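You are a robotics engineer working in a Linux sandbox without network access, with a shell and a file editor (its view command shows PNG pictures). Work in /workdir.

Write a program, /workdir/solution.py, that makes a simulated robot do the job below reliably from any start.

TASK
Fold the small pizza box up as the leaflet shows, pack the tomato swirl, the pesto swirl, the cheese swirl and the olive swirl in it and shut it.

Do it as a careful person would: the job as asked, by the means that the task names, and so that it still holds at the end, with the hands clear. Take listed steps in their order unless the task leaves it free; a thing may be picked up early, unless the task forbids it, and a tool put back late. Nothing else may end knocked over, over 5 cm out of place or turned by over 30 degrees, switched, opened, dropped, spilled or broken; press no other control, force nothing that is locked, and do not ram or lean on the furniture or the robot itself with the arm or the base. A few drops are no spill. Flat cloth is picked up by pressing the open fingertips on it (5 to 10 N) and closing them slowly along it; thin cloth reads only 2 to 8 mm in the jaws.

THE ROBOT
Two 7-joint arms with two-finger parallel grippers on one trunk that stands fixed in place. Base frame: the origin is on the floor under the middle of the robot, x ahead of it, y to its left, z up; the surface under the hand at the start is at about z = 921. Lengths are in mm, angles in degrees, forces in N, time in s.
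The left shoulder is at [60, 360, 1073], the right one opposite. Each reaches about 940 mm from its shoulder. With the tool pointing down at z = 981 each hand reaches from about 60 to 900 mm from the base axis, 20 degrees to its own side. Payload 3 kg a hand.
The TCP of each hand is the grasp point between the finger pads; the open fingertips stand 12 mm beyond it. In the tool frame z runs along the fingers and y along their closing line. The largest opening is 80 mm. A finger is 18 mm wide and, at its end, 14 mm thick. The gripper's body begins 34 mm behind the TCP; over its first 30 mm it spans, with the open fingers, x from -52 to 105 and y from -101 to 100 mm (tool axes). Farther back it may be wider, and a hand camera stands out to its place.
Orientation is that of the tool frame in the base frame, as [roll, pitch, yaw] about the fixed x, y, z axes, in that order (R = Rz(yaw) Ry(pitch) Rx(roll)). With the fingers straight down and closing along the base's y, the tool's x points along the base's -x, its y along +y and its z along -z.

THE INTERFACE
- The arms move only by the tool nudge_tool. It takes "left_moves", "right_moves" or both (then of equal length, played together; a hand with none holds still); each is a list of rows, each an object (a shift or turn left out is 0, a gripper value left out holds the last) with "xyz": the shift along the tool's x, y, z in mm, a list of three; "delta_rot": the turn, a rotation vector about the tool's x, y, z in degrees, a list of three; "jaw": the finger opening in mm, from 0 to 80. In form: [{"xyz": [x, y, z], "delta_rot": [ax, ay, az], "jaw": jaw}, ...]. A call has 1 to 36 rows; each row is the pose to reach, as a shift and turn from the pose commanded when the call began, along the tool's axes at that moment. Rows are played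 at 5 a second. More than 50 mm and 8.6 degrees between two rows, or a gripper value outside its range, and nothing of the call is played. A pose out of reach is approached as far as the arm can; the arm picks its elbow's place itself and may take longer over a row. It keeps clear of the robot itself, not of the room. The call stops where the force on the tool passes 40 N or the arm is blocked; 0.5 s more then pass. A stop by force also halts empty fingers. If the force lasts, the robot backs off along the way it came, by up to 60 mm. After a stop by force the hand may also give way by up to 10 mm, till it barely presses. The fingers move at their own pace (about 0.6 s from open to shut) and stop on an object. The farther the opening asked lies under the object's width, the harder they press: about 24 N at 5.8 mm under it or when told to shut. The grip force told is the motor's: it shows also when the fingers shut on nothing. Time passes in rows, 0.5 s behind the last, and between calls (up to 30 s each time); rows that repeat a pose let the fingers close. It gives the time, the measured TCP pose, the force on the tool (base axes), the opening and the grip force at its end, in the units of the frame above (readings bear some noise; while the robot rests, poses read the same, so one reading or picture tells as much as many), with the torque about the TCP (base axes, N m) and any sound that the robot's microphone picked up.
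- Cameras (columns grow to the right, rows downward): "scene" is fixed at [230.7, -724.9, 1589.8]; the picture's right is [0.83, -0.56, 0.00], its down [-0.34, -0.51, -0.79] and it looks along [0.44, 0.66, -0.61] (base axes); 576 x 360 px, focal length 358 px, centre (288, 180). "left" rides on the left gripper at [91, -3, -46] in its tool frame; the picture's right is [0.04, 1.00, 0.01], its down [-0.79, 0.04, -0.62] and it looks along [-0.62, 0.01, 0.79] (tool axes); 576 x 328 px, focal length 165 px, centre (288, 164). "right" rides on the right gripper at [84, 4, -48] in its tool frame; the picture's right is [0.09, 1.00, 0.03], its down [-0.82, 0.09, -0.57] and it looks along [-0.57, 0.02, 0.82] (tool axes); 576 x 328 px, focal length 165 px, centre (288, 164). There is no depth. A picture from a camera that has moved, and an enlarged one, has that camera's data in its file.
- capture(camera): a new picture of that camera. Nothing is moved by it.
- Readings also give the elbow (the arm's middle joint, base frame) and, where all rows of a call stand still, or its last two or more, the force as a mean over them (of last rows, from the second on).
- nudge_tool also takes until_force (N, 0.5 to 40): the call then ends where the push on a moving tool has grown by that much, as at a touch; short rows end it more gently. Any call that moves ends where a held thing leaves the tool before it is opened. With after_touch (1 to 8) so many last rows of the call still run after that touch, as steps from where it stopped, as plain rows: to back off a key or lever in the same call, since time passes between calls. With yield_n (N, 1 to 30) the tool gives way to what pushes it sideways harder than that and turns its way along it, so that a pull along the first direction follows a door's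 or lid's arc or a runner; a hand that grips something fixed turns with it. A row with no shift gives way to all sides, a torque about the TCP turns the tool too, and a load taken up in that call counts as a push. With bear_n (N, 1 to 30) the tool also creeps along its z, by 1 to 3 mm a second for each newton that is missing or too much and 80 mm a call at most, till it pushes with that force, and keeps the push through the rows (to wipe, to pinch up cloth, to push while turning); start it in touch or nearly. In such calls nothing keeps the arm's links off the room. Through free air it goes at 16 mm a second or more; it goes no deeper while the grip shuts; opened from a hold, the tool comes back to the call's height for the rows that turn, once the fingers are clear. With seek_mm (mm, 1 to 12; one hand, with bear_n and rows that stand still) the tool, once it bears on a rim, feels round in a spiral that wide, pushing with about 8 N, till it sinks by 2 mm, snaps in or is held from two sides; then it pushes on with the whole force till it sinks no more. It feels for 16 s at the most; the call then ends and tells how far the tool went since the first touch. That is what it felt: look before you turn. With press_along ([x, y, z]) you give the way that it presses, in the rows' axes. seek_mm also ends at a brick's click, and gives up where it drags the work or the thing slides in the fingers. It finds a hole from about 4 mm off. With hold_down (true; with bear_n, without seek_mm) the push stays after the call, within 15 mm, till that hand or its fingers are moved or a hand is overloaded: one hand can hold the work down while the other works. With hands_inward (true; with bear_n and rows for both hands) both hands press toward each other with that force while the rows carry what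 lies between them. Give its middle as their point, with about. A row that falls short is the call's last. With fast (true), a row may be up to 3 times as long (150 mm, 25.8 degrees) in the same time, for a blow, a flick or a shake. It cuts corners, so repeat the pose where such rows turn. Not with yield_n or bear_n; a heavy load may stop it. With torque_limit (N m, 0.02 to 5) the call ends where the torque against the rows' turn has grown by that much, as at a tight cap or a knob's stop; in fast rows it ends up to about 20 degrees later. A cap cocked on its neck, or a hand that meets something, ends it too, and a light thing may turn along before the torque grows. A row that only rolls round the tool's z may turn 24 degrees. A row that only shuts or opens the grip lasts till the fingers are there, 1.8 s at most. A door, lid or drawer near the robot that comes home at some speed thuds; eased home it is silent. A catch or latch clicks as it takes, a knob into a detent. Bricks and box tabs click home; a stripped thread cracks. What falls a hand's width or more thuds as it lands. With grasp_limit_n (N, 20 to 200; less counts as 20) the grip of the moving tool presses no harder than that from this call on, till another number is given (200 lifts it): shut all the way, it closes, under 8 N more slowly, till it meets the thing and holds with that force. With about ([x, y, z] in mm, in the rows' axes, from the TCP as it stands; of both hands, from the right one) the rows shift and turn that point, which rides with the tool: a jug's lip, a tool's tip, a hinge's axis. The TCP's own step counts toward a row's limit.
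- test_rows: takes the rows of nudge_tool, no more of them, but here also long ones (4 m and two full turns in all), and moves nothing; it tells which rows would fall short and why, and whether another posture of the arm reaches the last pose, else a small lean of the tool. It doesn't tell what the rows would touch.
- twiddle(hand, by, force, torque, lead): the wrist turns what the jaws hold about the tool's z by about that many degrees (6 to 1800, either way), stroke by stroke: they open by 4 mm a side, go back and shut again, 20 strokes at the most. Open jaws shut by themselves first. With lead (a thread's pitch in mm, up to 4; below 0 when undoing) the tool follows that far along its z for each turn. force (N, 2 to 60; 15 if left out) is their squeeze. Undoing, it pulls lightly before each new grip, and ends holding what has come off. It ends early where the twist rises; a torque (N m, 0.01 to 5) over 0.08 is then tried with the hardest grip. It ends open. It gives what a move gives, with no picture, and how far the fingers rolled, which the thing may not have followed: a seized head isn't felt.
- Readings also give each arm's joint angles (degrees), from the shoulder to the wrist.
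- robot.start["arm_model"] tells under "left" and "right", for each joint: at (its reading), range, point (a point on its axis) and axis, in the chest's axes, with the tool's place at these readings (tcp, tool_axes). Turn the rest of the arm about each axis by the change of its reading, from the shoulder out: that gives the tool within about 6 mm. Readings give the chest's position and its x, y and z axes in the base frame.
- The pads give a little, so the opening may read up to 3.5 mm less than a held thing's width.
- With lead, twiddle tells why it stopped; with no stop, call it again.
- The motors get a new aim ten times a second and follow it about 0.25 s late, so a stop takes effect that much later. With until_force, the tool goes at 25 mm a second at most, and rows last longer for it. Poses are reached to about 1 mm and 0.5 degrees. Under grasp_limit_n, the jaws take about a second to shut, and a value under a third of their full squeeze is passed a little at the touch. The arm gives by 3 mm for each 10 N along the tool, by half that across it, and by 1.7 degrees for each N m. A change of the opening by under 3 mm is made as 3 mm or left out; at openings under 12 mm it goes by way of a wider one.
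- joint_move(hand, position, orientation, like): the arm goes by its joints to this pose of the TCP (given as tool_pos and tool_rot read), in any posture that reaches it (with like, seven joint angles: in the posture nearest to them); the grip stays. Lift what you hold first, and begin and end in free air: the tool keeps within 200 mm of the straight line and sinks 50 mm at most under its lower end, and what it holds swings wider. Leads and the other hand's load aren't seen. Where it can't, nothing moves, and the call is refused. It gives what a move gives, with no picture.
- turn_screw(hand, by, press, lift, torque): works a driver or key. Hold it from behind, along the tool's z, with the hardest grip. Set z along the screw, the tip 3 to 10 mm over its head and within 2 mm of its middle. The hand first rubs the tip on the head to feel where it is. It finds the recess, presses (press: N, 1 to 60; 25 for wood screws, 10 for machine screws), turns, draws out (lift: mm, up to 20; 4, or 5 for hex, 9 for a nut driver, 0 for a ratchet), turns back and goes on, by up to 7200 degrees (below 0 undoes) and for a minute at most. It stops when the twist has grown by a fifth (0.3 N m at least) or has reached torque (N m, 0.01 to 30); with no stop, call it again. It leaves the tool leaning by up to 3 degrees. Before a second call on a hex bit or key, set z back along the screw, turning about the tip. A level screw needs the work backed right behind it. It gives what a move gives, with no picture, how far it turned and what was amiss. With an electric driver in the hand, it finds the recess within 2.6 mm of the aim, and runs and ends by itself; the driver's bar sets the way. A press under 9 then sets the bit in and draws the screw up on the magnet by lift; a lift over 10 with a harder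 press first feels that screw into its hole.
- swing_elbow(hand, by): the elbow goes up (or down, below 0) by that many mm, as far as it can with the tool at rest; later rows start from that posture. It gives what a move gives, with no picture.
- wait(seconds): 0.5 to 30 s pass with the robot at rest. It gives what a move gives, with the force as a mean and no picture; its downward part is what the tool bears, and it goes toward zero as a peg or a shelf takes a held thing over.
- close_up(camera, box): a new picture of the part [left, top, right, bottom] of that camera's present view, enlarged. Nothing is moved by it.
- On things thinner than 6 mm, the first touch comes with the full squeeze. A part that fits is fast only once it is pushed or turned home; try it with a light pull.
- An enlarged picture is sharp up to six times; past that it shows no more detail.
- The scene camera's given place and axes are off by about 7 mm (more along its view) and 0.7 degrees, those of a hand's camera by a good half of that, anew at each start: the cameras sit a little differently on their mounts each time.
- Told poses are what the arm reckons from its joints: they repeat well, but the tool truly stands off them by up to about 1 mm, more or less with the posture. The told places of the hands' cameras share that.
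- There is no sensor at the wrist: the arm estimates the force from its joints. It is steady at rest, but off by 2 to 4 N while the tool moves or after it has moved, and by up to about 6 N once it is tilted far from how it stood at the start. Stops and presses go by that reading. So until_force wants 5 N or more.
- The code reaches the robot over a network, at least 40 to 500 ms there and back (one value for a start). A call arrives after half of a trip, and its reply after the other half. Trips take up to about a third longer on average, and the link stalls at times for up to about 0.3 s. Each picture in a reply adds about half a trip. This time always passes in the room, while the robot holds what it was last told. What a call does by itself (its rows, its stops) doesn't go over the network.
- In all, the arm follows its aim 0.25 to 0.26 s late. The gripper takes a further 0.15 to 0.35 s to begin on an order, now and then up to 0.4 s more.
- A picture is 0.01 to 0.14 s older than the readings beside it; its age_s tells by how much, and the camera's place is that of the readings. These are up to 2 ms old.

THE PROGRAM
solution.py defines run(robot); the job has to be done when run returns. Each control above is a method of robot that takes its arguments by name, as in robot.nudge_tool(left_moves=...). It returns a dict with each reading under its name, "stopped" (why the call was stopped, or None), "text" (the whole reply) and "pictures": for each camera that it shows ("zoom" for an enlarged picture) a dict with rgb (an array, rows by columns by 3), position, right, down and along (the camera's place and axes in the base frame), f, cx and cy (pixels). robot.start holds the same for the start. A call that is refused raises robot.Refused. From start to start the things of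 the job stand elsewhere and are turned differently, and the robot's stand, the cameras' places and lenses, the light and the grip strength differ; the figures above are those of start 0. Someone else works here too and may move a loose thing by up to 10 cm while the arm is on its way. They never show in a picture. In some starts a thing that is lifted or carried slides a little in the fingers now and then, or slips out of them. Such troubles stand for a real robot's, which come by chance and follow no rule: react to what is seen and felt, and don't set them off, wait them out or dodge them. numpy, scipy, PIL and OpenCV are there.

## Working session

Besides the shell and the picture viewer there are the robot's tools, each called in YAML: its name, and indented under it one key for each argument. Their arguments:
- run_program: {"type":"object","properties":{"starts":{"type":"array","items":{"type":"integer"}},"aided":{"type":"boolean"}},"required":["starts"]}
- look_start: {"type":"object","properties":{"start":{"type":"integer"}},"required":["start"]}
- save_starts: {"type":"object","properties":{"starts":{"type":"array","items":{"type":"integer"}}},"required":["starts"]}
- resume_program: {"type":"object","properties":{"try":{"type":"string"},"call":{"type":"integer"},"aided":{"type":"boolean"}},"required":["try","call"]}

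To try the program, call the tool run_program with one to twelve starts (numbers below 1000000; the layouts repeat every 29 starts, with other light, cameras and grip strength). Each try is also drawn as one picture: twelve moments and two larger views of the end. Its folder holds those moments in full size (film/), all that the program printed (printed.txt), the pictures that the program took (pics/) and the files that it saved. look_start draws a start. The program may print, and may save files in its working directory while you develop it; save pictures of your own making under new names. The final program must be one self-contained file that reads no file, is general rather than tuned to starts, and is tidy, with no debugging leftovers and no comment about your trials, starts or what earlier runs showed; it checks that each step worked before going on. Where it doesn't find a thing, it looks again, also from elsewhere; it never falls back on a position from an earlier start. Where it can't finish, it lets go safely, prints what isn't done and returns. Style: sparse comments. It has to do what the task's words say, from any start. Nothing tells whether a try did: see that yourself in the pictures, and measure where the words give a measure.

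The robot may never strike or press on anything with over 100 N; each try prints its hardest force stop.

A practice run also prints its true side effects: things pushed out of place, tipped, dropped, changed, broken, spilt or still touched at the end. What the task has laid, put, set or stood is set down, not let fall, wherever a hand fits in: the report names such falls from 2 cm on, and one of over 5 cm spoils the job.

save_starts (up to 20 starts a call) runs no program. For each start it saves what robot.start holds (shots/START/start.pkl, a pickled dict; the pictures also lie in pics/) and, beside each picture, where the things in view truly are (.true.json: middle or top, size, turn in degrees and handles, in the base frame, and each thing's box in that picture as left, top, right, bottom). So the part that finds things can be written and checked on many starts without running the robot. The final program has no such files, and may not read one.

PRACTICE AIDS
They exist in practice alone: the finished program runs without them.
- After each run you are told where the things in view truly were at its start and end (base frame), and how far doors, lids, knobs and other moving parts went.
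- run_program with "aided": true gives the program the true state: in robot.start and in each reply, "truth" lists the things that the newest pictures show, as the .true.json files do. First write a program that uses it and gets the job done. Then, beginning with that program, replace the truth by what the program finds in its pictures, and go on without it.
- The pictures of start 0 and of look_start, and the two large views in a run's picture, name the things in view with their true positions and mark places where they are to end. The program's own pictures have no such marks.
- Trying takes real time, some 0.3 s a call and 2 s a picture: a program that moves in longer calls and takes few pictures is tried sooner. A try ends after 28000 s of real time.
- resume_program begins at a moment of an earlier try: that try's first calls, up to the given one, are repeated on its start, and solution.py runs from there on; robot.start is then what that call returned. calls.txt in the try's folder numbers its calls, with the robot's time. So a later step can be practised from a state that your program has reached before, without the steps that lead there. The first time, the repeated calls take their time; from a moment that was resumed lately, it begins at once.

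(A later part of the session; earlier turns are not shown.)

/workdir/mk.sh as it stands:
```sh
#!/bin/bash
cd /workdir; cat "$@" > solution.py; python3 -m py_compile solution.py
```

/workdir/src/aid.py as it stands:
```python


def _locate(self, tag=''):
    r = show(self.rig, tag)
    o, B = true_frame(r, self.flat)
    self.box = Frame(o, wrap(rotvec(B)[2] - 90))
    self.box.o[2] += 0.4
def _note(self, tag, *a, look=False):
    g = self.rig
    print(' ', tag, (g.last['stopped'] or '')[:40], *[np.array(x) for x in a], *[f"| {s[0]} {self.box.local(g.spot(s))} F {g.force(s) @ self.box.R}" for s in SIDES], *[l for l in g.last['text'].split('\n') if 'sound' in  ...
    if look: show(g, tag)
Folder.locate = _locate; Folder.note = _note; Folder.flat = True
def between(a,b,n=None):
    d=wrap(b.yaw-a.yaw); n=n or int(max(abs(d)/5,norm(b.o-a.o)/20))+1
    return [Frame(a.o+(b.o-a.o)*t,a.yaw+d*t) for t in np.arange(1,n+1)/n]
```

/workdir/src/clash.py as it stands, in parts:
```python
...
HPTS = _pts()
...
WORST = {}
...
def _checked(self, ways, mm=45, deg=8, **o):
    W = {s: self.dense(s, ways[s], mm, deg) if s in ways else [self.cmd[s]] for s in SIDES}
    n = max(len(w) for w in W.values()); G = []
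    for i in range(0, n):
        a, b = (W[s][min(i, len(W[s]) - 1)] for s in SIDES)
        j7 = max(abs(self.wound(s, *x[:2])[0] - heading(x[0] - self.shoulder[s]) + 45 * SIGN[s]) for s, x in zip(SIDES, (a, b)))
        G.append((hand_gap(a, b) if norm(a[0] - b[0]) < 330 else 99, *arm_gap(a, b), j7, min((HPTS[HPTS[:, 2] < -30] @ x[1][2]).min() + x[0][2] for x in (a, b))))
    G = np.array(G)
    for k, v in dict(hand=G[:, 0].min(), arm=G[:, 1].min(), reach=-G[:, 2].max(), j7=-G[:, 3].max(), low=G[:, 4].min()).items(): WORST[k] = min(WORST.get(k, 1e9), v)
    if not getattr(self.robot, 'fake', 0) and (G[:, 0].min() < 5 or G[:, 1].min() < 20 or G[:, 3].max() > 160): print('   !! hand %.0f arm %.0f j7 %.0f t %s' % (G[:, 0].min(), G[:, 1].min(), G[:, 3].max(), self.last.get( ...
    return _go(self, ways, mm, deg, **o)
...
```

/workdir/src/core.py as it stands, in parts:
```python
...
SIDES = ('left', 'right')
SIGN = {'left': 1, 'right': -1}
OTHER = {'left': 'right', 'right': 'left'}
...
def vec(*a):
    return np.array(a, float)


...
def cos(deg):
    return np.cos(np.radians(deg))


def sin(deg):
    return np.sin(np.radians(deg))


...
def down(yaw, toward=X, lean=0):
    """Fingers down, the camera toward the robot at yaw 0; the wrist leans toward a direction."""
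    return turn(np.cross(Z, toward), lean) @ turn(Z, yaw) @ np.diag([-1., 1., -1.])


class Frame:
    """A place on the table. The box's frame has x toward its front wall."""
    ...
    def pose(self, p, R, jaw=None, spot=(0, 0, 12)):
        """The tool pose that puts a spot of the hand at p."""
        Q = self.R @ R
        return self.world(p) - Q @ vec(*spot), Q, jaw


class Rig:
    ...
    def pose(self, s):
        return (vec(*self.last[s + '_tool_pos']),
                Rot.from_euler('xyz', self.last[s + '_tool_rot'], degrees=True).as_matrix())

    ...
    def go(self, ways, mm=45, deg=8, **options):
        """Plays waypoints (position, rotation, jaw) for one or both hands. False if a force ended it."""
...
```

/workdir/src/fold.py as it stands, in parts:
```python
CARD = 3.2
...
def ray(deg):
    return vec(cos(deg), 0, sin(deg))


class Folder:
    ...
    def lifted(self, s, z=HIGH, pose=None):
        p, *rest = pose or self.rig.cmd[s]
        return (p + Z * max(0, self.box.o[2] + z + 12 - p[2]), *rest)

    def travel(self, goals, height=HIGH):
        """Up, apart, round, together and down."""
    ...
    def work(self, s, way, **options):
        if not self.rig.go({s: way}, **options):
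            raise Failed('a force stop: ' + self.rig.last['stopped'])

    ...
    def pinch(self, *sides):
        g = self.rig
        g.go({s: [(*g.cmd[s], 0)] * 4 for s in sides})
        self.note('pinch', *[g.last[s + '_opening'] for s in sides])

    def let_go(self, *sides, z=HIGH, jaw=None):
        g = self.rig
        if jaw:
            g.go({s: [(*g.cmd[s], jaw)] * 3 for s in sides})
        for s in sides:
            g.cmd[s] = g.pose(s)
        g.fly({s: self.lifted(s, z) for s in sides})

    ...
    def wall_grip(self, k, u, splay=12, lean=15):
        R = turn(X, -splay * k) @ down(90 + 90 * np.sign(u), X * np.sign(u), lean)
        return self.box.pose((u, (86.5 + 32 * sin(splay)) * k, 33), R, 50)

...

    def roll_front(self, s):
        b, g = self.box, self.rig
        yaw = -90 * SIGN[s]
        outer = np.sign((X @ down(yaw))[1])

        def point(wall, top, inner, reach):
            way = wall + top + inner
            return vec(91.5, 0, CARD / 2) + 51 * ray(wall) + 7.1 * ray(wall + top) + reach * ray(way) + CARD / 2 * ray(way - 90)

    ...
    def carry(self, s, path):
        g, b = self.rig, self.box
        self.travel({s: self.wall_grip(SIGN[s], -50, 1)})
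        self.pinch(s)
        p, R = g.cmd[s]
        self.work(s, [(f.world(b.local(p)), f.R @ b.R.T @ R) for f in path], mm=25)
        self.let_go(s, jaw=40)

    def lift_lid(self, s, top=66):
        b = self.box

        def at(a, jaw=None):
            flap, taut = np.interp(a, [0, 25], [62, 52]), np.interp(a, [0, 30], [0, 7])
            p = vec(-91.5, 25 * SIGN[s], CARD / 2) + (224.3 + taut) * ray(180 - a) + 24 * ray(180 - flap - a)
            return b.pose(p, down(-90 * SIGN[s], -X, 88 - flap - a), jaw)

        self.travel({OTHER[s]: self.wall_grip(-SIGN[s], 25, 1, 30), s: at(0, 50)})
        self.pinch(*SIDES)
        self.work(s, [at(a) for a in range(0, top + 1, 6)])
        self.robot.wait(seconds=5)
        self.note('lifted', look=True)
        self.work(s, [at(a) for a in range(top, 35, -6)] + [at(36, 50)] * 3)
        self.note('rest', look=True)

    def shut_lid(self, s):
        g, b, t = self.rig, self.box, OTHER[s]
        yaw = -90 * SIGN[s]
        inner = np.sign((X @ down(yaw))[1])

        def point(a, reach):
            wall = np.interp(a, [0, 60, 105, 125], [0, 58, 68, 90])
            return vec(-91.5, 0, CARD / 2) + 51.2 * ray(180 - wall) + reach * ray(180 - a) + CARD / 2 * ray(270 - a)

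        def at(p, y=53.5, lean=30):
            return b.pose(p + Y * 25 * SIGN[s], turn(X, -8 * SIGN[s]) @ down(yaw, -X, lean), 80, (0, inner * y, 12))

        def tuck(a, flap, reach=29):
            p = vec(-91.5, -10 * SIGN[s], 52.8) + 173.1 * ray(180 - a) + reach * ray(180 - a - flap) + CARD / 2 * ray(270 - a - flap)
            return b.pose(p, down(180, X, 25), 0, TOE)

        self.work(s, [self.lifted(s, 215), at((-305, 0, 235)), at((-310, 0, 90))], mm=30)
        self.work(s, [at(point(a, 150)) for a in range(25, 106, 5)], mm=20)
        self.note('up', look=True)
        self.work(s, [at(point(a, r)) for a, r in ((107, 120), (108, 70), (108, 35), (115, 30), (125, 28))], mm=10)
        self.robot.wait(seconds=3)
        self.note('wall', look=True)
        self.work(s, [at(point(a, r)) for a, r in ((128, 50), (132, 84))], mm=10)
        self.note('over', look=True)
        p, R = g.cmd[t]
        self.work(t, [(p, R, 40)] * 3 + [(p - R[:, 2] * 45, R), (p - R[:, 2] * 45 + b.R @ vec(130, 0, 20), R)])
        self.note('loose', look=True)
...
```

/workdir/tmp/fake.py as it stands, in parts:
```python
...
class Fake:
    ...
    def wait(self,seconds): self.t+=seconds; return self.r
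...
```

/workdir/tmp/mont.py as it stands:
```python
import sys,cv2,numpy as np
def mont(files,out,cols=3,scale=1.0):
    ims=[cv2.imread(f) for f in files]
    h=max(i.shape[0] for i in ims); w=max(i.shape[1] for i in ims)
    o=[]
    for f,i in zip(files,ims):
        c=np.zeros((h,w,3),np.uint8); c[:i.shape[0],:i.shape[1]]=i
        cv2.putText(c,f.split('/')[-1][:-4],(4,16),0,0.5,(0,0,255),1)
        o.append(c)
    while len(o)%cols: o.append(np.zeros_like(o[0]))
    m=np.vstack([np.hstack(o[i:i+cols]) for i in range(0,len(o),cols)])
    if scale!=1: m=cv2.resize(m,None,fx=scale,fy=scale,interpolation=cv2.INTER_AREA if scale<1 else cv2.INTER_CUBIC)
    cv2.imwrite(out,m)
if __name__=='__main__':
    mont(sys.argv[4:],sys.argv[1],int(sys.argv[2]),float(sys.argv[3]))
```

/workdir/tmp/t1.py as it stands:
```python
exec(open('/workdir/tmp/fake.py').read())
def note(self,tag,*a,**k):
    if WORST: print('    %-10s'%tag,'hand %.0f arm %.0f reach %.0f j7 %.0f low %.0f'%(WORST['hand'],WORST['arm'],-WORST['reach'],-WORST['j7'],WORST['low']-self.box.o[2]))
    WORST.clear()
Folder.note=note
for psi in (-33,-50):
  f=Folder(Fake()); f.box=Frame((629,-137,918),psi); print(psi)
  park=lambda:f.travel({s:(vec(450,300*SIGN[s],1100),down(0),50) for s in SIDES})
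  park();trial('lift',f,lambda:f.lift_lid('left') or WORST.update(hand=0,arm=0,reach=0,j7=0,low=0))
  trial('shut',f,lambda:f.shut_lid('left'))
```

```bash
cd /workdir && python3 - <<'E'
s=open('src/fold.py').read()
a=s.index("    def roll_front")
s=s[:a]+'''    def push_ear(self, s, end, start, over):
        """One hand holds the far side wall; a finger of the other pushes an ear round against its own wall."""
        b, k = self.box, SIGN[s]

        def at(a, r=36):
            p = vec(88.3 * end, 86.5 * k, 31) + r * vec(end * cos(a), -k * sin(a), 0) + CARD / 2 * vec(end * sin(a), k * cos(a), 0)
            pad = k * p[1] + np.interp(a, [80, 100], [13.5, 0])
            jaw = np.interp(a, [70, 100], [55, 88.1 - pad])
            return b.pose((p[0] + 9 * end, k * (pad + jaw / 2), p[2]), down(90 + 90 * end), jaw)

        self.travel({OTHER[s]: self.wall_grip(-k, -55 * end, 3), s: at(start)})
        self.pinch(OTHER[s])
        self.work(s, [at(a) for a in np.linspace(start, over, int((over - start) / 7))])
        self.robot.wait(seconds=5)
        self.note('over', self.rig.last[s + '_opening'], look=True)
        self.work(s, [at(a) for a in np.linspace(over, 75, 9)])
        self.let_go(*SIDES, jaw=55)

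'''+s[a:]
open('src/fold.py','w').write(s)
E
cat > src/e19.py <<'E'

def run(robot):
    f=Folder(robot); g=f.rig; f.flat=False
    f.locate()
    for s in SIDES:
        f.push_ear(s,-1,60,162); f.locate('ear')
    f.lift_lid('left')
    f.shut_lid('left')
    robot.wait(seconds=5); f.locate('end')
E
./mk.sh src/core.py src/fold.py src/dev.py src/aid.py src/clash.py src/e19.py
```

```text
(no output)
```

resume_program:
  try: "036_start26"
  call: 231
  aided: true

```text
start 26: the program crashed; ended at 507 s after 12 calls; force stops 0; side effects: none; picture: runs/039_start26/film.png
truly, at the start (base frame, mm): small pizza box middle [706.0, -223.0, 919.0], turned 60.0 degrees; tomato swirl middle [759.0, 195.0, 940.0], turned -152.0 degrees; small pizza box inside top [704.0, -223.0, 920.0], turned 60.0 degrees; pesto swirl middle [742.0, 267.0, 940.0], turned -112.0 degrees; cheese swirl middle [852.0, 218.0, 940.0], turned -30.0 degrees; olive swirl middle [851.0, 287.0, 940.0], turned -65.0 degrees; small pizza box left lid wing middle [453.0, -197.0, 919.0], turned to 0.0 degrees (shut 90.0, open 0.0); small pizza box left back ear middle [549.0, -263.0, 919.0], turned to 0.0 degrees (shut 90.0, open 0.0); small pizza box lid middle [506.0, -110.0, 919.0], turned to 0.0 degrees (shut 90.0, open 0.0); small pizza box back wall middle [604.0, -165.0, 919.0], turned to -0.0 degrees (shut 90.0, open 0.0); small pizza box lid flap middle [413.0, -57.0, 919.0], turned to 0.0 degrees (shut 90.0, open 0.0); small pizza box right lid wing middle [554.0, -20.0, 919.0], turned to 0.0 degrees (shut 90.0, open 0.0); small pizza box left side middle [650.0, -321.0, 919.0], turned to 0.0 degrees (shut 90.0, open 0.0); small serving board middle [785.0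, 254.0, 923.0], turned -82.0 degrees; small pizza box right back ear middle [660.0, -68.0, 919.0], turned to 0.0 degrees (shut 90.0, open 0.0); small pizza box right side middle [761.0, -126.0, 919.0], turned to 0.0 degrees (shut 90.0, open 0.0)
truly, at the end (base frame, mm): small pizza box middle [629.0, -137.0, 919.0], turned 57.0 degrees; tomato swirl middle [759.0, 195.0, 940.0], turned -152.0 degrees; small pizza box inside top [627.0, -137.0, 921.0], turned 57.0 degrees; pesto swirl middle [742.0, 267.0, 940.0], turned -112.0 degrees; cheese swirl middle [852.0, 218.0, 940.0], turned -30.0 degrees; olive swirl middle [851.0, 287.0, 940.0], turned -65.0 degrees; small pizza box right side middle [676.0, -65.0, 945.0], turned to 90.1 degrees (shut 90.0, open 0.0); small pizza box left side middle [582.0, -211.0, 945.0], turned to 88.7 degrees (shut 90.0, open 0.0); small pizza box right back ear middle [589.0, -43.0, 944.0], turned to 96.2 degrees (shut 90.0, open 0.0); small pizza box left back ear middle [518.0, -136.0, 945.0], turned to 79.4 degrees (shut 90.0, open 0.0); small pizza box wall top middle [703.0, -185.0, 971.0], turned to 78.8 degrees (shut 90.0, open 0.0); small pizza box inner wall middle [700.0, -183.0, 946.0], turned to 100.3 degrees (shut 90.0, open 0.0); small pizza box back wall middle [530.0, -74.0, 919.0], turned to -0.0 degrees (shut 90.0, open 0.0); small pizza box left lid wing middle [390.0, -79.0, 939.0], turned to 93.5 degrees (shut 90.0, open 0.0); small pizza box right lid wing middle [477.0, 56.0, 939.0], turned to 96.3 degrees (shut 90.0, open 0.0); small serving board middle [785.0, 254.0, 923.0], turned -82.0 degrees
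truly, parts that move: small pizza box left lid wing turns from 90 (shut) to 0 (open) degrees: 0 at the start, 0 to 93.5 on the way, 93.5 at the end; small pizza box left back ear turns from 90 (shut) to 0 (open) degrees: 0 at the start, 0 to 79.4 on the way, 79.4 at the end; small pizza box lid turns from 90 (shut) to 0 (open) degrees: 0 at the start, 0 to 0 on the way, -0 at the end; small pizza box back wall turns from 90 (shut) to 0 (open) degrees: -0 at the start, -0.1 to -0 on the way, -0 at the end; small pizza box lid flap turns from 90 (shut) to 0 (open) degrees: 0 at the start, 0 to 46.9 on the way, 46.9 at the end; small pizza box right lid wing turns from 90 (shut) to 0 (open) degrees: 0 at the start, 0 to 96.3 on the way, 96.3 at the end; small pizza box left side turns from 90 (shut) to 0 (open) degrees: 0 at the start, 0 to 88.7 on the way, 88.7 at the end; small pizza box right back ear turns from 90 (shut) to 0 (open) degrees: 0 at the start, 0 to 162.5 on the way, 96.2 at the end
 57.0  lber 79 llwg 94 lse 89 lfp 47 rber 79 rlwg 96 rse 89 wtp 79
  pinch  2.9 | l [-116.8   96.8   30.7] F [ 0.1  2.  -0.6] | r [ 54.7 -88.1  31.7] F [-1.  -1.1 -0.6]
  over  13.5 | l [-63.6  80.7  30.5] F [-1.2  2.4 -0.7] | r [ 54.9 -87.9  31.9] F [ 0.8 -2.2 -0.1]
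## over 488.1 [630.0, -137.0, 921.0] 57.0 1 fwl 90 iwl 100 lber 79 lse 89 rber 162 rlwg 96 rse 90 wtp 79
## ear 499.7 [629.0, -137.0, 919.0] 57.0  fwl 90 iwl 100 lber 79 lse 89 rber 96 rlwg 96 rse 90 wtp 79
Traceback (most recent call last):
  File "solution.py", line 541, in run
    f.push_ear(s,-1,60,162); f.locate('ear')
    ~~~~~~~~~~^^^^^^^^^^^^^
  File "solution.py", line 329, in push_ear
    self.travel({OTHER[s]: self.wall_grip(-k, -55 * end, 3), s: at(start)})
    ~~~~~~~~~~~^^^^^^^^^^^^^^^^^^^^^^^^^^^^^^^^^^^^^^^^^^^^^^^^^^^^^^^^^^^^
  File "solution.py", line 213, in travel
    g.fly(up, apart(up), apart(over), over, goals)
    ~~~~~^^^^^^^^^^^^^^^^^^^^^^^^^^^^^^^^^^^^^^^^^
  File "solution.py", line 179, in fly
    if not self.go(ways, mm=50, deg=8.5):
           ~~~~~~~^^^^^^^^^^^^^^^^^^^^^^
  File "solution.py", line 534, in _checked
    return _go(self, ways, mm, deg, **o)
  File "solution.py", line 140, in go
    raise Failed('the %s hand fell short of its pose' % s + self.last['text'])
<run_path>.Failed: the left hand fell short of its posetime_s: 506.7
left_tool_pos: [708.4, 35.5, 1060.0]
left_tool_rot: [-177.6, 13.2, -11.4]
left_force: [1.0, 0.4, -0.2]
left_moment: [-0.05, 0.2, 0.06]
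left_opening: 49.7
left_gripper_force: 0.1
left_joint angles: [15.7, 64.1, 46.6, 23.3, -38.7, 112.2, -158.3]
left_elbow: [341.0, 219.1, 1159.9]
left hand out of reach, approached as far as the arm can: row 1 (row 1: the arm is stretched; short by 7.0 mm and 7.0 degrees)
right_tool_pos: [490.7, -285.4, 1059.2]
right_tool_rot: [179.0, -0.9, 161.6]
right_force: [1.1, -0.3, -1.3]
right_moment: [0.18, 0.16, 0.05]
right_opening: 55.1
right_gripper_force: 0.1
right_joint angles: [32.5, -19.5, -21.9, 139.9, -6.9, 58.8, 33.7]
right_elbow: [48.0, -404.1, 1396.0]
left joints allow a turn about the tool's z of: [50.0, -280.0]
right joints allow a turn about the tool's z of: [90.0, -280.0]
chest position: [-0.1, 0.0, 1073.1]
chest axes: [[1.0, 0.0001, 0.0], [-0.0001, 1.0, 0.0], [0.0, 0.0, 1.0]]
```

```bash
cd /workdir && tail -5 runs/039_start26/calls.txt; cat > src/e19.py <<'E'

def run(robot):
    f=Folder(robot); g=f.rig; f.flat=False
    f.locate()
    f.carry('left',between(f.box,Frame((530,-90,f.box.o[2]),-35))); f.locate('carried')
    f.push_ear('right',-1,60,160); f.locate('ear')
    f.carry('left',between(f.box,Frame((590,-130,f.box.o[2]),-45))); f.locate('carried')
    f.lift_lid('left')
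    f.shut_lid('left')
    robot.wait(seconds=5); f.locate('end')
E
./mk.sh src/core.py src/fold.py src/dev.py src/aid.py src/clash.py src/e19.py
```

```text
239 498.4 s nudge_tool
240 499.7 s nudge_tool
241 499.8 s capture
242 505.8 s nudge_tool
243 506.7 s nudge_tool
```

resume_program:
  try: "039_start26"
  call: 241
  aided: true

```text
start 26: the program ran to its end; ended at 623 s after 57 calls; force stops 0; side effects: none; picture: runs/040_start26/film.png
truly, at the start (base frame, mm): small pizza box middle [706.0, -223.0, 919.0], turned 60.0 degrees; tomato swirl middle [759.0, 195.0, 940.0], turned -152.0 degrees; small pizza box inside top [704.0, -223.0, 920.0], turned 60.0 degrees; pesto swirl middle [742.0, 267.0, 940.0], turned -112.0 degrees; cheese swirl middle [852.0, 218.0, 940.0], turned -30.0 degrees; olive swirl middle [851.0, 287.0, 940.0], turned -65.0 degrees; small pizza box left lid wing middle [453.0, -197.0, 919.0], turned to 0.0 degrees (shut 90.0, open 0.0); small pizza box left back ear middle [549.0, -263.0, 919.0], turned to 0.0 degrees (shut 90.0, open 0.0); small pizza box lid middle [506.0, -110.0, 919.0], turned to 0.0 degrees (shut 90.0, open 0.0); small pizza box back wall middle [604.0, -165.0, 919.0], turned to -0.0 degrees (shut 90.0, open 0.0); small pizza box lid flap middle [413.0, -57.0, 919.0], turned to 0.0 degrees (shut 90.0, open 0.0); small pizza box right lid wing middle [554.0, -20.0, 919.0], turned to 0.0 degrees (shut 90.0, open 0.0); small pizza box left side middle [650.0, -321.0, 919.0], turned to 0.0 degrees (shut 90.0, open 0.0); small serving board middle [785.0, 254.0, 923.0], turned -82.0 degrees; small pizza box right back ear middle [660.0, -68.0, 919.0], turned to 0.0 degrees (shut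 90.0, open 0.0); small pizza box right side middle [761.0, -126.0, 919.0], turned to 0.0 degrees (shut 90.0, open 0.0)
truly, at the end (base frame, mm): small pizza box middle [595.0, -135.0, 919.0], turned 45.0 degrees; tomato swirl middle [759.0, 195.0, 940.0], turned -152.0 degrees; small pizza box inside top [594.0, -134.0, 920.0], turned 45.0 degrees; pesto swirl middle [742.0, 267.0, 940.0], turned -112.0 degrees; cheese swirl middle [852.0, 218.0, 940.0], turned -30.0 degrees; olive swirl middle [851.0, 287.0, 940.0], turned -65.0 degrees; small pizza box wall top middle [658.0, -197.0, 971.0], turned to 78.8 degrees (shut 90.0, open 0.0); small pizza box right back ear middle [576.0, -33.0, 945.0], turned to 95.9 degrees (shut 90.0, open 0.0); small pizza box inner wall middle [656.0, -195.0, 946.0], turned to 100.3 degrees (shut 90.0, open 0.0); small pizza box front wall middle [661.0, -200.0, 945.0], turned to 89.6 degrees (shut 90.0, open 0.0); small pizza box left back ear middle [494.0, -116.0, 945.0], turned to 95.3 degrees (shut 90.0, open 0.0); small pizza box left side middle [534.0, -197.0, 945.0], turned to 89.5 degrees (shut 90.0, open 0.0); small pizza box back wall middle [512.0, -53.0, 921.0], turned to 4.9 degrees (shut 90.0, open 0.0); small pizza box right side middle [657.0, -73.0, 945.0], turned to 88.7 degrees (shut 90.0, open 0.0); small pizza box right lid wing middle [496.0, 76.0, 973.0], turned to 96.2 degrees (shut 90.0, open 0.0); small pizza box lid middle [437.0, 22.0, 954.0], turned to 15.6 degrees (shut 90.0, open 0.0)
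truly, parts that move: small pizza box left lid wing turns from 90 (shut) to 0 (open) degrees: 0 at the start, 0 to 93.5 on the way, 93.4 at the end; small pizza box left back ear turns from 90 (shut) to 0 (open) degrees: 0 at the start, 0 to 161.2 on the way, 95.3 at the end; small pizza box lid turns from 90 (shut) to 0 (open) degrees: 0 at the start, -2.9 to 18.2 on the way, 15.6 at the end; small pizza box back wall turns from 90 (shut) to 0 (open) degrees: -0 at the start, -0.6 to 50.9 on the way, 4.9 at the end; small pizza box lid flap turns from 90 (shut) to 0 (open) degrees: 0 at the start, 0 to 60.7 on the way, 45.8 at the end; small pizza box right lid wing turns from 90 (shut) to 0 (open) degrees: 0 at the start, 0 to 96.3 on the way, 96.2 at the end; small pizza box left side turns from 90 (shut) to 0 (open) degrees: 0 at the start, 0 to 90 on the way, 89.5 at the end; small pizza box right back ear turns from 90 (shut) to 0 (open) degrees: 0 at the start, 0 to 162.5 on the way, 95.9 at the end
   24. ] F [6.9 1.2 2.6] | r [ 23.  -86.5  33.3] F [-4.4  1.   0.8]
  lifted  | l [-175.6   26.6  235.3] F [-1.8  1.9  2.7] | r [ 26.2 -86.6  35.8] F [-1.9 -0.5  7.8]
## lifted 564.1 [594.0, -133.0, 925.0] 45.0 3 bwl 51 fwl 90 iwl 100 lber 95 llwg 93 lse 90 ld 12 lfp 54 rlwg 96 wtp 79
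  rest  | l [-280.6   25.6  160.9] F [ 0.4  2.5 -1.1] | r [ 25.6 -86.8  34.5] F [-1.1  0.4  4.2]
## rest 573.1 [594.0, -133.0, 922.0] 45.0 2 bwl 17 fwl 90 iwl 100 lber 95 llwg 93 lse 90 lfp 47 rlwg 96 wtp 79
  up  | l [-120.3   21.7  168.5] F [-0.1  2.3 -0.6] | r [ 25.2 -87.7  32.9] F [ 0.8 -0.4 -0.8]
## up 580.7 [595.0, -135.0, 919.0] 45.0  bwl 5 fwl 90 iwl 100 lber 95 lse 90 ld 18 rber 96 rlwg 96 rse 89 wtp 79
  wall  | l [-123.5   21.1   50.7] F [ 0.8  2.5 -0.7] | r [ 25.2 -87.7  33. ] F [ 0.4 -0.7 -0.9]
## wall 584.5 [595.0, -135.0, 919.0] 45.0  bwl 4 fwl 90 iwl 100 lber 95 llwg 93 lse 90 ld 16 rber 96 rlwg 96 wtp 79
  over  | l [-83.8  21.3  90.6] F [-1.3  2.9 -2.1] | r [ 25.1 -87.7  33.1] F [ 0.5 -0.6 -1.2]
## over 590.4 [595.0, -134.0, 919.0] 45.0  bwl 4 fwl 90 iwl 100 lber 95 lse 90 ld 16 rber 96 rlwg 96 rse 89 wtp 79
  loose  | l [-83.9  21.5  90. ] F [ 0.5  2.6 -0.8] | r [177.6 -88.   92. ] F [-1.5 -0.8  0. ]
## loose 593.1 [595.0, -135.0, 919.0] 45.0  bwl 4 fwl 90 iwl 100 lber 95 lse 90 ld 16 rber 96 rlwg 96 rse 89 wtp 79
  down  | l [-60.6  22.2  58. ] F [ 1.   2.3 -0.9] | r [177.6 -88.3  91. ] F [-0.6 -0.7  0.5]
## down 595.3 [595.0, -135.0, 919.0] 45.0  bwl 4 fwl 90 iwl 100 lber 95 lse 90 ld 16 rber 96 rlwg 96 rse 89 wtp 79
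  tucked  | l [-60.6  22.7  58. ] F [ 0.6  2.6 -0.5] | r [ 83.9 -10.   73.2] F [ 1.1 -1.8  0. ]
## tucked 601.0 [595.0, -135.0, 919.0] 45.0  bwl 4 fwl 90 iwl 100 lber 95 lse 90 ld 16 rber 96 rlwg 96 rse 89 wtp 79
  in  | l [-58.1  22.8  49.7] F [ 1.   2.7 -0.9] | r [ 86.3 -10.3  58.6] F [-1.1 -2.2  6.9]
## in 603.3 [595.0, -135.0, 919.0] 45.0  bwl 4 fwl 90 iwl 100 lber 95 lse 90 ld 16 rber 96 rlwg 96 rse 89 wtp 79
  free  | l [-58.2  23.   49.6] F [ 1.5  3.2 -1.4] | r [ 65.9 -30.   99.6] F [ 1.2 -0.6 -1.9]
## free 605.7 [595.0, -135.0, 919.0] 45.0  bwl 5 fwl 90 iwl 100 lber 95 lse 90 ld 16 rber 96 rlwg 96 rse 89 wtp 79
  pressed  | l [-58.2  22.6  49.8] F [ 1.4  2.8 -1.2] | r [ 66.1 -30.4  48.5] F [-0.1 -1.4  0.4]
## pressed 608.8 [595.0, -135.0, 919.0] 45.0  bwl 5 fwl 90 iwl 100 lber 95 lse 90 ld 16 rber 96 rlwg 96 rse 89 wtp 79
## end 616.7 [595.0, -135.0, 919.0] 45.0  bwl 5 fwl 90 iwl 100 lber 95 lse 90 ld 16 rber 96 rlwg 96 rse 89 wtp 79
```

```bash
cd /workdir && grep -n capture runs/040_start26/calls.txt | tail -22 | head -9; head -12 runs/040_start26/printed.txt; python3 - <<'E'
s=open('src/fold.py').read()
s=s.replace('''        self.work(s, [self.lifted(s, 215), at((-305, 0, 235)), at((-310, 0, 90))], mm=30)
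        self.work(s, [at(point(a, 150)) for a in range(25, 106, 5)], mm=20)
''','''        self.work(s, [self.lifted(s, 215), at((-335, 0, 225), lean=20), at((-335, 0, 32), lean=20)], mm=35)
        self.work(s, [at(point(a, 173) - 14 * ray(118), lean=np.interp(a, [10, 25], [20, 30])) for a in range(10, 61, 5)]
                  + [at(point(a, np.interp(a, [75, 92], [158, 140]))) for a in range(65, 106, 5)], mm=22)
''')
s=s.replace("def lift_lid(self, s, top=66)","def lift_lid(self, s, top=72)").replace("np.interp(a, [0, 25], [62, 52]), np.interp(a, [0, 30], [0, 7])","np.interp(a, [0, 72], [60, 42]), np.interp(a, [0, 30], [0, 3])").replace("range(top, 35, -6)] + [at(36, 50)]","range(top, 29, -6)] + [at(30, 50)]")
open('src/fold.py','w').write(s)
E
cat > src/e19.py <<'E'

def run(robot):
    f=Folder(robot); g=f.rig; f.flat=False
    f.locate()
    f.lift_lid('left')
    f.shut_lid('left')
    robot.wait(seconds=5); f.locate('end')
E
./mk.sh src/core.py src/fold.py src/dev.py src/aid.py src/clash.py src/e19.py; python3 tmp/t1.py | tail -14
```

```text
228:228 473.0 s capture
231:231 476.9 s capture
232:232 477.1 s capture
237:237 493.9 s capture
241:241 499.8 s capture
242:242 500.0 s capture
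248:248 509.9 s capture
254:254 529.5 s capture
258:258 535.2 s capture
##  499.8 [629.0, -137.0, 919.0] 57.0  fwl 90 iwl 100 lber 79 lse 89 rber 96 rlwg 96 rse 90 wtp 79
  pinch  2.9 | l [-49.3  87.5  32.9] F [ 1.   2.2 -0.7] | r [  85.5 -134.9  129.8] F [-0.4 -3.1 -1. ]
## carried 509.7 [531.0, -88.0, 919.0] 55.0  fwl 90 iwl 100 lber 79 lse 89 rber 96 rlwg 96 rse 90 wtp 79
  pinch  2.9 | l [55.1 88.4 32.5] F [ 0.7  2.5 -0.1] | r [-116.5  -98.    30.8] F [ 1.5 -0.6  0. ]
  over  14.3 | l [55.4 88.6 32.9] F [2.5 2.6 0.6] | r [-63.9 -81.2  30.2] F [-2.3 -0.7 -1.5]
## over 523.7 [532.0, -88.0, 921.0] 56.0 1 fwl 90 iwl 100 lber 161 llwg 93 lse 90 rber 96 rse 89 wtp 79
## ear 535.1 [532.0, -87.0, 919.0] 55.0  fwl 90 iwl 100 lber 96 llwg 93 lse 90 rber 96 rse 89 wtp 79
  pinch  2.9 | l [-50.1  86.3  32.7] F [ 1.1  2.7 -0.2] | r [ -51.  -175.   130.6] F [-1.5 -0.9  0.1]
## carried 550.6 [591.0, -130.0, 919.0] 45.0  fwl 90 iwl 100 lber 95 llwg 93 lse 90 rber 96 rlwg 96 rse 89 wtp 79
  pinch  2.6 2.9 | l [-324.6   25.8   24. ] F [6.9 1.2 2.6] | r [ 23.  -86.5  33.3] F [-4.4  1.   0.8]
  lifted  | l [-175.6   26.6  235.3] F [-1.8  1.9  2.7] | r [ 26.2 -86.6  35.8] F [-1.9 -0.5  7.8]
## lifted 564.1 [594.0, -133.0, 925.0] 45.0 3 bwl 51 fwl 90 iwl 100 lber 95 llwg 93 lse 90 ld 12 lfp 54 rlwg 96 wtp 79
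    pinch      hand 99 arm 313 reach 538 j7 70 low 16
    lifted     hand 99 arm 86 reach 702 j7 70 low 16
    rest       hand 99 arm 86 reach 702 j7 70 low 27
lift           hand 0 arm 0 reach 0 j7 0 low -918 t 19
    up         hand 99 arm 124 reach 512 j7 70 low 14
    wall       hand 98 arm 126 reach 512 j7 70 low 27
    over       hand 81 arm 107 reach 512 j7 70 low 27
    loose      hand 81 arm 107 reach 622 j7 83 low 27
    down       hand 172 arm 223 reach 622 j7 83 low 48
    tucked     hand 52 arm 102 reach 668 j7 82 low 48
    in         hand 51 arm 99 reach 609 j7 72 low 40
    free       hand 26 arm 76 reach 621 j7 74 low 40
    pressed    hand 20 arm 55 reach 562 j7 71 low 40
shut           hand 23 arm 54 reach 573 j7 71 low 81 t 42
```

```bash
cd /workdir && sed -n 258,268p runs/040_start26/calls.txt
```

```text
258 535.2 s capture
259 541.4 s nudge_tool
260 544.0 s nudge_tool
261 546.1 s nudge_tool
262 547.5 s nudge_tool
263 549.4 s nudge_tool
264 550.6 s nudge_tool
265 550.8 s capture
266 557.0 s nudge_tool
267 558.8 s nudge_tool
268 561.1 s nudge_tool
```

resume_program:
  try: "040_start26"
  call: 265
  aided: true

```text
start 26: the program crashed; ended at 578 s after 11 calls; force stops 1, the hardest at 40 N; side effects: bake box left side is still touched; bake box flap is still touched; picture: runs/041_start26/film.png
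truly, at the start (base frame, mm): small pizza box middle [706.0, -223.0, 919.0], turned 60.0 degrees; tomato swirl middle [759.0, 195.0, 940.0], turned -152.0 degrees; small pizza box inside top [704.0, -223.0, 920.0], turned 60.0 degrees; pesto swirl middle [742.0, 267.0, 940.0], turned -112.0 degrees; cheese swirl middle [852.0, 218.0, 940.0], turned -30.0 degrees; olive swirl middle [851.0, 287.0, 940.0], turned -65.0 degrees; small pizza box left lid wing middle [453.0, -197.0, 919.0], turned to 0.0 degrees (shut 90.0, open 0.0); small pizza box left back ear middle [549.0, -263.0, 919.0], turned to 0.0 degrees (shut 90.0, open 0.0); small pizza box lid middle [506.0, -110.0, 919.0], turned to 0.0 degrees (shut 90.0, open 0.0); small pizza box back wall middle [604.0, -165.0, 919.0], turned to -0.0 degrees (shut 90.0, open 0.0); small pizza box lid flap middle [413.0, -57.0, 919.0], turned to 0.0 degrees (shut 90.0, open 0.0); small pizza box right lid wing middle [554.0, -20.0, 919.0], turned to 0.0 degrees (shut 90.0, open 0.0); small pizza box left side middle [650.0, -321.0, 919.0], turned to 0.0 degrees (shut 90.0, open 0.0); small serving board middle [785.0, 254.0, 923.0], turned -82.0 degrees; small pizza box right back ear middle [660.0, -68.0, 919.0], turned to 0.0 degrees (shut 90.0, open 0.0); small pizza box right side middle [761.0, -126.0, 919.0], turned to 0.0 degrees (shut 90.0, open 0.0)
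truly, at the end (base frame, mm): small pizza box middle [591.0, -132.0, 919.0], turned 45.0 degrees; tomato swirl middle [759.0, 195.0, 940.0], turned -152.0 degrees; small pizza box inside top [590.0, -131.0, 921.0], turned 45.0 degrees; pesto swirl middle [742.0, 267.0, 940.0], turned -112.0 degrees; cheese swirl middle [852.0, 218.0, 940.0], turned -30.0 degrees; olive swirl middle [851.0, 287.0, 940.0], turned -65.0 degrees; small pizza box left side middle [530.0, -193.0, 945.0], turned to 89.6 degrees (shut 90.0, open 0.0); small pizza box lid flap middle [375.0, 83.0, 984.0], turned to 96.4 degrees (shut 90.0, open 0.0); small pizza box inner wall middle [651.0, -192.0, 947.0], turned to 100.3 degrees (shut 90.0, open 0.0); small pizza box wall top middle [654.0, -194.0, 972.0], turned to 78.8 degrees (shut 90.0, open 0.0); small pizza box front wall middle [656.0, -197.0, 946.0], turned to 89.6 degrees (shut 90.0, open 0.0); small pizza box left back ear middle [489.0, -113.0, 945.0], turned to 95.1 degrees (shut 90.0, open 0.0); small pizza box lid middle [431.0, 28.0, 947.0], turned to -2.0 degrees (shut 90.0, open 0.0); small pizza box right lid wing middle [487.0, 84.0, 967.0], turned to 96.2 degrees (shut 90.0, open 0.0); small pizza box back wall middle [509.0, -50.0, 925.0], turned to 13.3 degrees (shut 90.0, open 0.0); small pizza box right side middle [653.0, -70.0, 945.0], turned to 88.7 degrees (shut 90.0, open 0.0)
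truly, parts that move: small pizza box left lid wing turns from 90 (shut) to 0 (open) degrees: 0 at the start, 0 to 93.4 on the way, 93.4 at the end; small pizza box left back ear turns from 90 (shut) to 0 (open) degrees: 0 at the start, 0 to 161.2 on the way, 95.1 at the end; small pizza box lid turns from 90 (shut) to 0 (open) degrees: 0 at the start, -2 to 11.7 on the way, -2 at the end; small pizza box back wall turns from 90 (shut) to 0 (open) degrees: -0 at the start, -0.2 to 61.4 on the way, 13.3 at the end; small pizza box lid flap turns from 90 (shut) to 0 (open) degrees: 0 at the start, 0 to 96.4 on the way, 96.4 at the end; small pizza box right lid wing turns from 90 (shut) to 0 (open) degrees: 0 at the start, 0 to 96.3 on the way, 96.2 at the end; small pizza box left side turns from 90 (shut) to 0 (open) degrees: 0 at the start, 0 to 89.8 on the way, 89.6 at the end; small pizza box right back ear turns from 90 (shut) to 0 (open) degrees: 0 at the start, 0 to 96.2 on the way, 96 at the end
##  550.8 [591.0, -130.0, 919.0] 45.0  fwl 90 iwl 100 lber 95 llwg 93 lse 90 rber 96 rlwg 96 rse 89 wtp 79
  pinch  2.9 2.9 | l [-326.6   25.7   23.4] F [1.7 1.8 3.1] | r [ 25.2 -87.9  32.9] F [-1.6  0.6  0.1]
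  lifted  | l [-151.3   26.4  239.9] F [-1.3  1.4  3.4] | r [ 27.4 -88.2  33.7] F [-1.3 -0.9  3.4]
## lifted 564.4 [591.0, -131.0, 921.0] 45.0 1 bwl 61 fwl 90 iwl 100 lber 95 llwg 93 lse 90 ld 12 lfp 43 rlwg 96 wtp 79
  rest  | l [-291.4   25.8  138.9] F [-0.1  1.4 -0.6] | r [ 25.5 -87.9  32.9] F [-0.2 -0.5  0.4]
## rest 573.7 [591.0, -131.0, 920.0] 45.0  bwl 24 fwl 90 iwl 100 lber 95 llwg 93 lse 90 lfp 47 rlwg 96 wtp 79
Traceback (most recent call last):
  File "solution.py", line 542, in run
    f.shut_lid('left')
    ~~~~~~~~~~^^^^^^^^
  File "solution.py", line 417, in shut_lid
    self.work(s, [at(point(a, 173) - 14 * ray(118), lean=np.interp(a, [10, 25], [20, 30])) for a in range(10, 61, 5)]
    ~~~~~~~~~^^^^^^^^^^^^^^^^^^^^^^^^^^^^^^^^^^^^^^^^^^^^^^^^^^^^^^^^^^^^^^^^^^^^^^^^^^^^^^^^^^^^^^^^^^^^^^^^^^^^^^^^
  File "solution.py", line 217, in work
    raise Failed('a force stop: ' + self.rig.last['stopped'])
<run_path>.Failed: a force stop: stopped in row 3 (left hand): the force on the tool passed its limit at 40 N (the readings are from after the stop); the commanded pose is now the measured one
```

```bash
cd /workdir && ls runs/041_start26/film; python3 tmp/mont.py tmp/a.png 2 1 $(ls runs/041_start26/film/* | tail -4)
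```

```text
00_500s.png
01_529s.png
02_529s.png
03_551s.png
04_551s.png
05_551s.png
06_551s.png
07_570s.png
08_570s.png
09_574s.png
10_574s.png
11_578s.png
```

View /workdir/tmp/a.png

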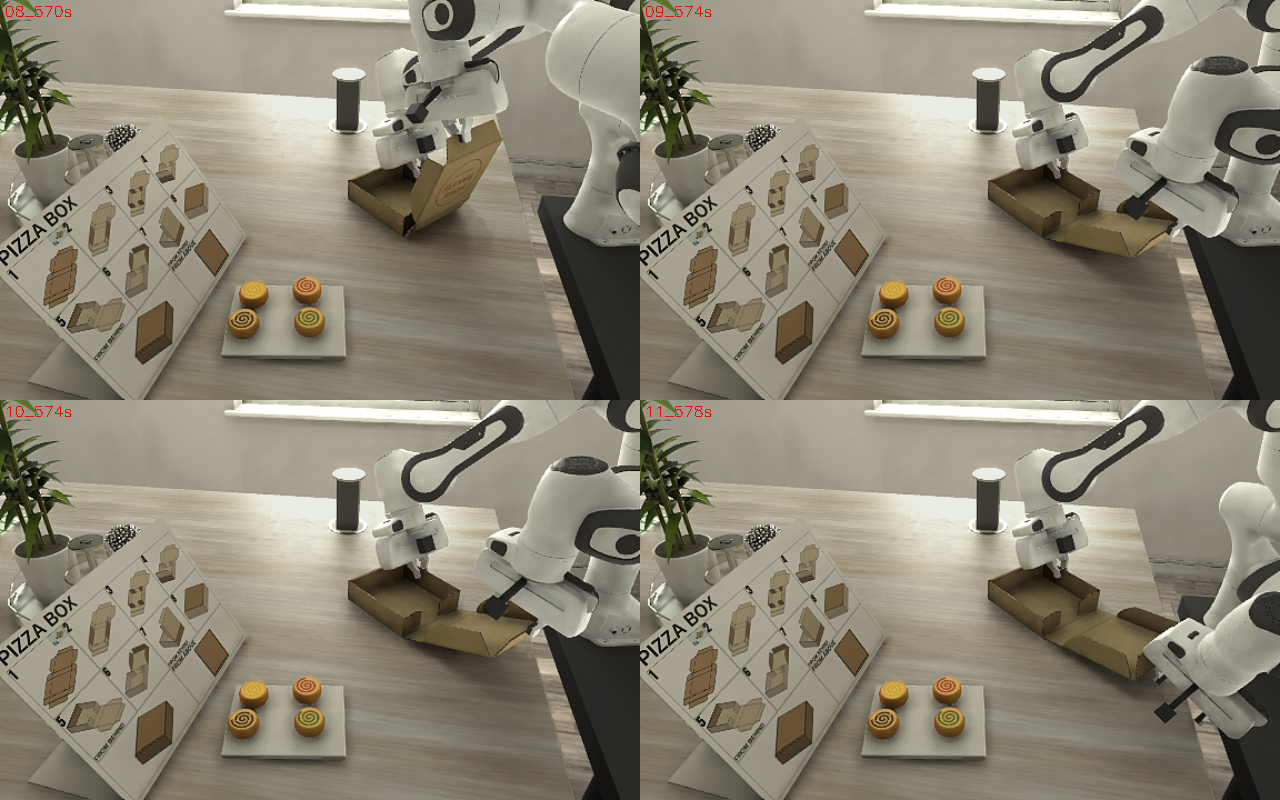

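```bash
cd /workdir && tail -4 runs/041_start26/calls.txt; cat >> src/aid.py <<'E'
def guarded(fn):
    def run(robot):
        f=Folder(robot); f.flat=False
        try: fn(f)
        except Failed as e:
            print('FAILED',str(e)[:150]); f.note('fail',look=True)
            print(*[l for l in f.rig.last['text'].split('\n') if 'joint a' in l or 'reach' in l or 'elbow' in l or 'back' in l or 'way' in l],sep='\n')
    return run
E
cat > src/e19.py <<'E'

@guarded
def run(f):
    f.locate()
    f.shut_lid('left')
E
./mk.sh src/core.py src/fold.py src/dev.py src/aid.py src/clash.py src/e19.py
```

```text
273 573.7 s nudge_tool
274 573.8 s capture
275 577.0 s nudge_tool
276 578.1 s nudge_tool
```

resume_program:
  try: "041_start26"
  call: 274
  aided: true

```text
start 26: the program ran to its end; ended at 579 s after 4 calls; force stops 1, the hardest at 58 N; side effects: bake box left side is still touched; bake box flap is still touched; picture: runs/042_start26/film.png
truly, at the start (base frame, mm): small pizza box middle [706.0, -223.0, 919.0], turned 60.0 degrees; tomato swirl middle [759.0, 195.0, 940.0], turned -152.0 degrees; small pizza box inside top [704.0, -223.0, 920.0], turned 60.0 degrees; pesto swirl middle [742.0, 267.0, 940.0], turned -112.0 degrees; cheese swirl middle [852.0, 218.0, 940.0], turned -30.0 degrees; olive swirl middle [851.0, 287.0, 940.0], turned -65.0 degrees; small pizza box left lid wing middle [453.0, -197.0, 919.0], turned to 0.0 degrees (shut 90.0, open 0.0); small pizza box left back ear middle [549.0, -263.0, 919.0], turned to 0.0 degrees (shut 90.0, open 0.0); small pizza box lid middle [506.0, -110.0, 919.0], turned to 0.0 degrees (shut 90.0, open 0.0); small pizza box back wall middle [604.0, -165.0, 919.0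], turned to -0.0 degrees (shut 90.0, open 0.0); small pizza box lid flap middle [413.0, -57.0, 919.0], turned to 0.0 degrees (shut 90.0, open 0.0); small pizza box right lid wing middle [554.0, -20.0, 919.0], turned to 0.0 degrees (shut 90.0, open 0.0); small pizza box left side middle [650.0, -321.0, 919.0], turned to 0.0 degrees (shut 90.0, open 0.0); small serving board middle [785.0, 254.0, 923.0], turned -82.0 degrees; small pizza box right back ear middle [660.0, -68.0, 919.0], turned to 0.0 degrees (shut 90.0, open 0.0); small pizza box right side middle [761.0, -126.0, 919.0], turned to 0.0 degrees (shut 90.0, open 0.0)
truly, at the end (base frame, mm): small pizza box middle [592.0, -133.0, 920.0], turned 45.0 degrees; tomato swirl middle [759.0, 195.0, 940.0], turned -152.0 degrees; small pizza box inside top [591.0, -131.0, 921.0], turned 45.0 degrees; pesto swirl middle [742.0, 267.0, 940.0], turned -112.0 degrees; cheese swirl middle [852.0, 218.0, 940.0], turned -30.0 degrees; olive swirl middle [851.0, 287.0, 940.0], turned -65.0 degrees; small pizza box left side middle [531.0, -194.0, 945.0], turned to 89.5 degrees (shut 90.0, open 0.0); small pizza box lid flap middle [367.0, 92.0, 969.0], turned to 70.8 degrees (shut 90.0, open 0.0); small pizza box inner wall middle [652.0, -192.0, 947.0], turned to 100.3 degrees (shut 90.0, open 0.0); small pizza box wall top middle [655.0, -195.0, 972.0], turned to 78.8 degrees (shut 90.0, open 0.0); small pizza box front wall middle [657.0, -197.0, 946.0], turned to 89.6 degrees (shut 90.0, open 0.0); small pizza box left back ear middle [490.0, -113.0, 945.0], turned to 95.1 degrees (shut 90.0, open 0.0); small pizza box lid middle [431.0, 28.0, 938.0], turned to -3.6 degrees (shut 90.0, open 0.0); small pizza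 box right front ear middle [695.0, -154.0, 946.0], turned to 89.6 degrees (shut 90.0, open 0.0); small pizza box right lid wing middle [487.0, 86.0, 959.0], turned to 96.2 degrees (shut 90.0, open 0.0); small pizza box back wall middle [510.0, -50.0, 924.0], turned to 10.7 degrees (shut 90.0, open 0.0)
truly, parts that move: small pizza box left lid wing turns from 90 (shut) to 0 (open) degrees: 0 at the start, 0 to 93.4 on the way, 93.4 at the end; small pizza box left back ear turns from 90 (shut) to 0 (open) degrees: 0 at the start, 0 to 95.4 on the way, 95.1 at the end; small pizza box lid turns from 90 (shut) to 0 (open) degrees: 0 at the start, -3.6 to 11.7 on the way, -3.6 at the end; small pizza box back wall turns from 90 (shut) to 0 (open) degrees: -0 at the start, -0.1 to 13.6 on the way, 10.7 at the end; small pizza box lid flap turns from 90 (shut) to 0 (open) degrees: 0 at the start, 0 to 71 on the way, 70.8 at the end; small pizza box right lid wing turns from 90 (shut) to 0 (open) degrees: 0 at the start, 0 to 96.2 on the way, 96.2 at the end; small pizza box left side turns from 90 (shut) to 0 (open) degrees: 0 at the start, 0 to 89.8 on the way, 89.5 at the end; small pizza box right back ear turns from 90 (shut) to 0 (open) degrees: 0 at the start, 0 to 96 on the way, 96 at the end
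##  573.8 [591.0, -131.0, 920.0] 45.0  fwl 90 iwl 100 lber 95 llwg 93 lse 90 lfp 47 rfer 90 rlwg 96 wtp 79
FAILED a force stop: stopped in row 3 (left hand): the force on the tool passed its limit at 58 N (the readings are from after the stop); the commanded pose 
  fail stopped in row 3 (left hand): the force  | l [-369.5   21.1    9.6] F [-0.4  2.3  0.2] | r [ 26.6 -87.4  33.3] F [ 1.3 -0.9 -0.8]
## fail 578.4 [592.0, -133.0, 920.0] 45.0  bwl 11 fwl 90 iwl 100 lber 95 lse 90 ld -4 lfp 71 rfer 90 rlwg 96 wtp 79
left_joint angles: [-0.9, -32.4, 44.5, 168.6, 67.7, 33.6, -148.6]
left_elbow: [-59.0, 300.1, 1370.9]
right_joint angles: [41.9, 14.4, -35.2, 118.9, 33.1, 72.7, -145.8]
right_elbow: [199.1, -299.1, 1361.9]
```

```bash
cd /workdir && python3 - <<'E'
s=open('src/fold.py').read()
a=s.index("    def lift_lid"); b=s.index("    def shut_lid")
s=s[:a]+'''    def lift_lid(self, s, top=100):
        """Creases the back wall by the flap while the other hand draws the tray within reach."""
        g, b, t = self.rig, self.box, OTHER[s]
        grip = self.wall_grip(-SIGN[s], 25, 1, 30)

        def shift(a):
            return -b.R[:, 0] * np.interp(a, [40, 100], [0, 140])

        def at(a, jaw=None):
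            flap, taut = np.interp(a, [0, 100], [60, 25]), np.interp(a, [0, 30], [0, 3])
            p = vec(-91.5, 30 * SIGN[s], CARD / 2) + (224.3 + taut) * ray(180 - a) + 24 * ray(180 - flap - a)
            return Frame(b.o + shift(a), b.yaw).pose(p, down(-90 * SIGN[s], -X, 88 - flap - a), jaw)

        def swing(angles):
            g.go({s: [at(a) for a in angles], t: [(grip[0] + shift(a), grip[1]) for a in angles]})

        self.travel({t: grip, s: at(0, 50)})
        self.pinch(*SIDES)
        swing(range(0, top + 1, 5))
        self.robot.wait(seconds=5)
        self.note('lifted', look=True)
        swing(range(top, 49, -5))
        self.work(s, [at(50, 50)] * 3)
        self.note('rest', look=True)

'''+s[b:]
a=s.index("        self.work(s, [self.lifted(s, 215)"); b=s.index("                  + [at(point(a, np.interp(a, [75")
s=s[:a]+'''        self.work(s, [self.lifted(s, 240), at((-325, 0, 265)), at((-325, 0, 95))], mm=35)
        self.work(s, [at(point(a, 173) - 14 * ray(118)) for a in range(30, 61, 5)]
'''+s[b:]
open('src/fold.py','w').write(s)
s=open('src/clash.py').read()
s=s.replace("min((HPTS[HPTS[:, 2] < -30] @ x[1][2]).min() + x[0][2] for x in (a, b))))","min((HPTS[HPTS[:, 2] < -30] @ x[1][2]).min() + x[0][2] for x in (a, b)), min(x[0][2] + 12 * x[1][2, 2] - np.abs(x[1][2, :2]) @ (9, 13.5 + (x[2] or 0 if len(x) > 2 else 0) / 2) for x in (a, b))))")
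s=s.replace("low=G[:, 4].min())","low=G[:, 4].min(), tip=G[:, 5].min())")
open('src/clash.py','w').write(s)
s=open('tmp/t1.py').read()
s=s.replace("low %.0f'%","low %.0f tip %.0f'%").replace("WORST['low']-self.box.o[2])","WORST['low']-self.box.o[2],WORST['tip']-self.box.o[2])").replace("(-33,-50)","(-45,)").replace("629,-137","591,-130")
open('tmp/t1.py','w').write(s)
E
cat > src/e19.py <<'E'

@guarded
def run(f):
    f.locate()
    f.lift_lid('left')
    f.shut_lid('left')
    f.robot.wait(seconds=5); f.locate('end')
E
./mk.sh src/core.py src/fold.py src/dev.py src/aid.py src/clash.py src/e19.py; python3 tmp/t1.py
```

```text
-45
    pinch      hand 99 arm 311 reach 518 j7 74 low 16 tip 4
    lifted     hand 43 arm 53 reach 686 j7 74 low 16 tip 16
    rest       hand 43 arm 53 reach 686 j7 71 low 27 tip 28
lift           hand 0 arm 0 reach 0 j7 0 low -918 t 22
    up         hand 99 arm 109 reach 502 j7 71 low 27 tip 28
    wall       hand 76 arm 109 reach 477 j7 71 low 27 tip 22
    over       hand 60 arm 90 reach 477 j7 71 low 27 tip 28
    loose      hand 60 arm 90 reach 592 j7 85 low 27 tip 28
    down       hand 151 arm 202 reach 592 j7 85 low 48 tip 31
    tucked     hand 52 arm 102 reach 649 j7 84 low 48 tip 50
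    in         hand 51 arm 99 reach 587 j7 75 low 40 tip 23
    free       hand 26 arm 76 reach 600 j7 77 low 40 tip 42
    pressed    hand 20 arm 55 reach 537 j7 74 low 40 tip 42
shut           hand 23 arm 54 reach 548 j7 74 low 81 t 41
```

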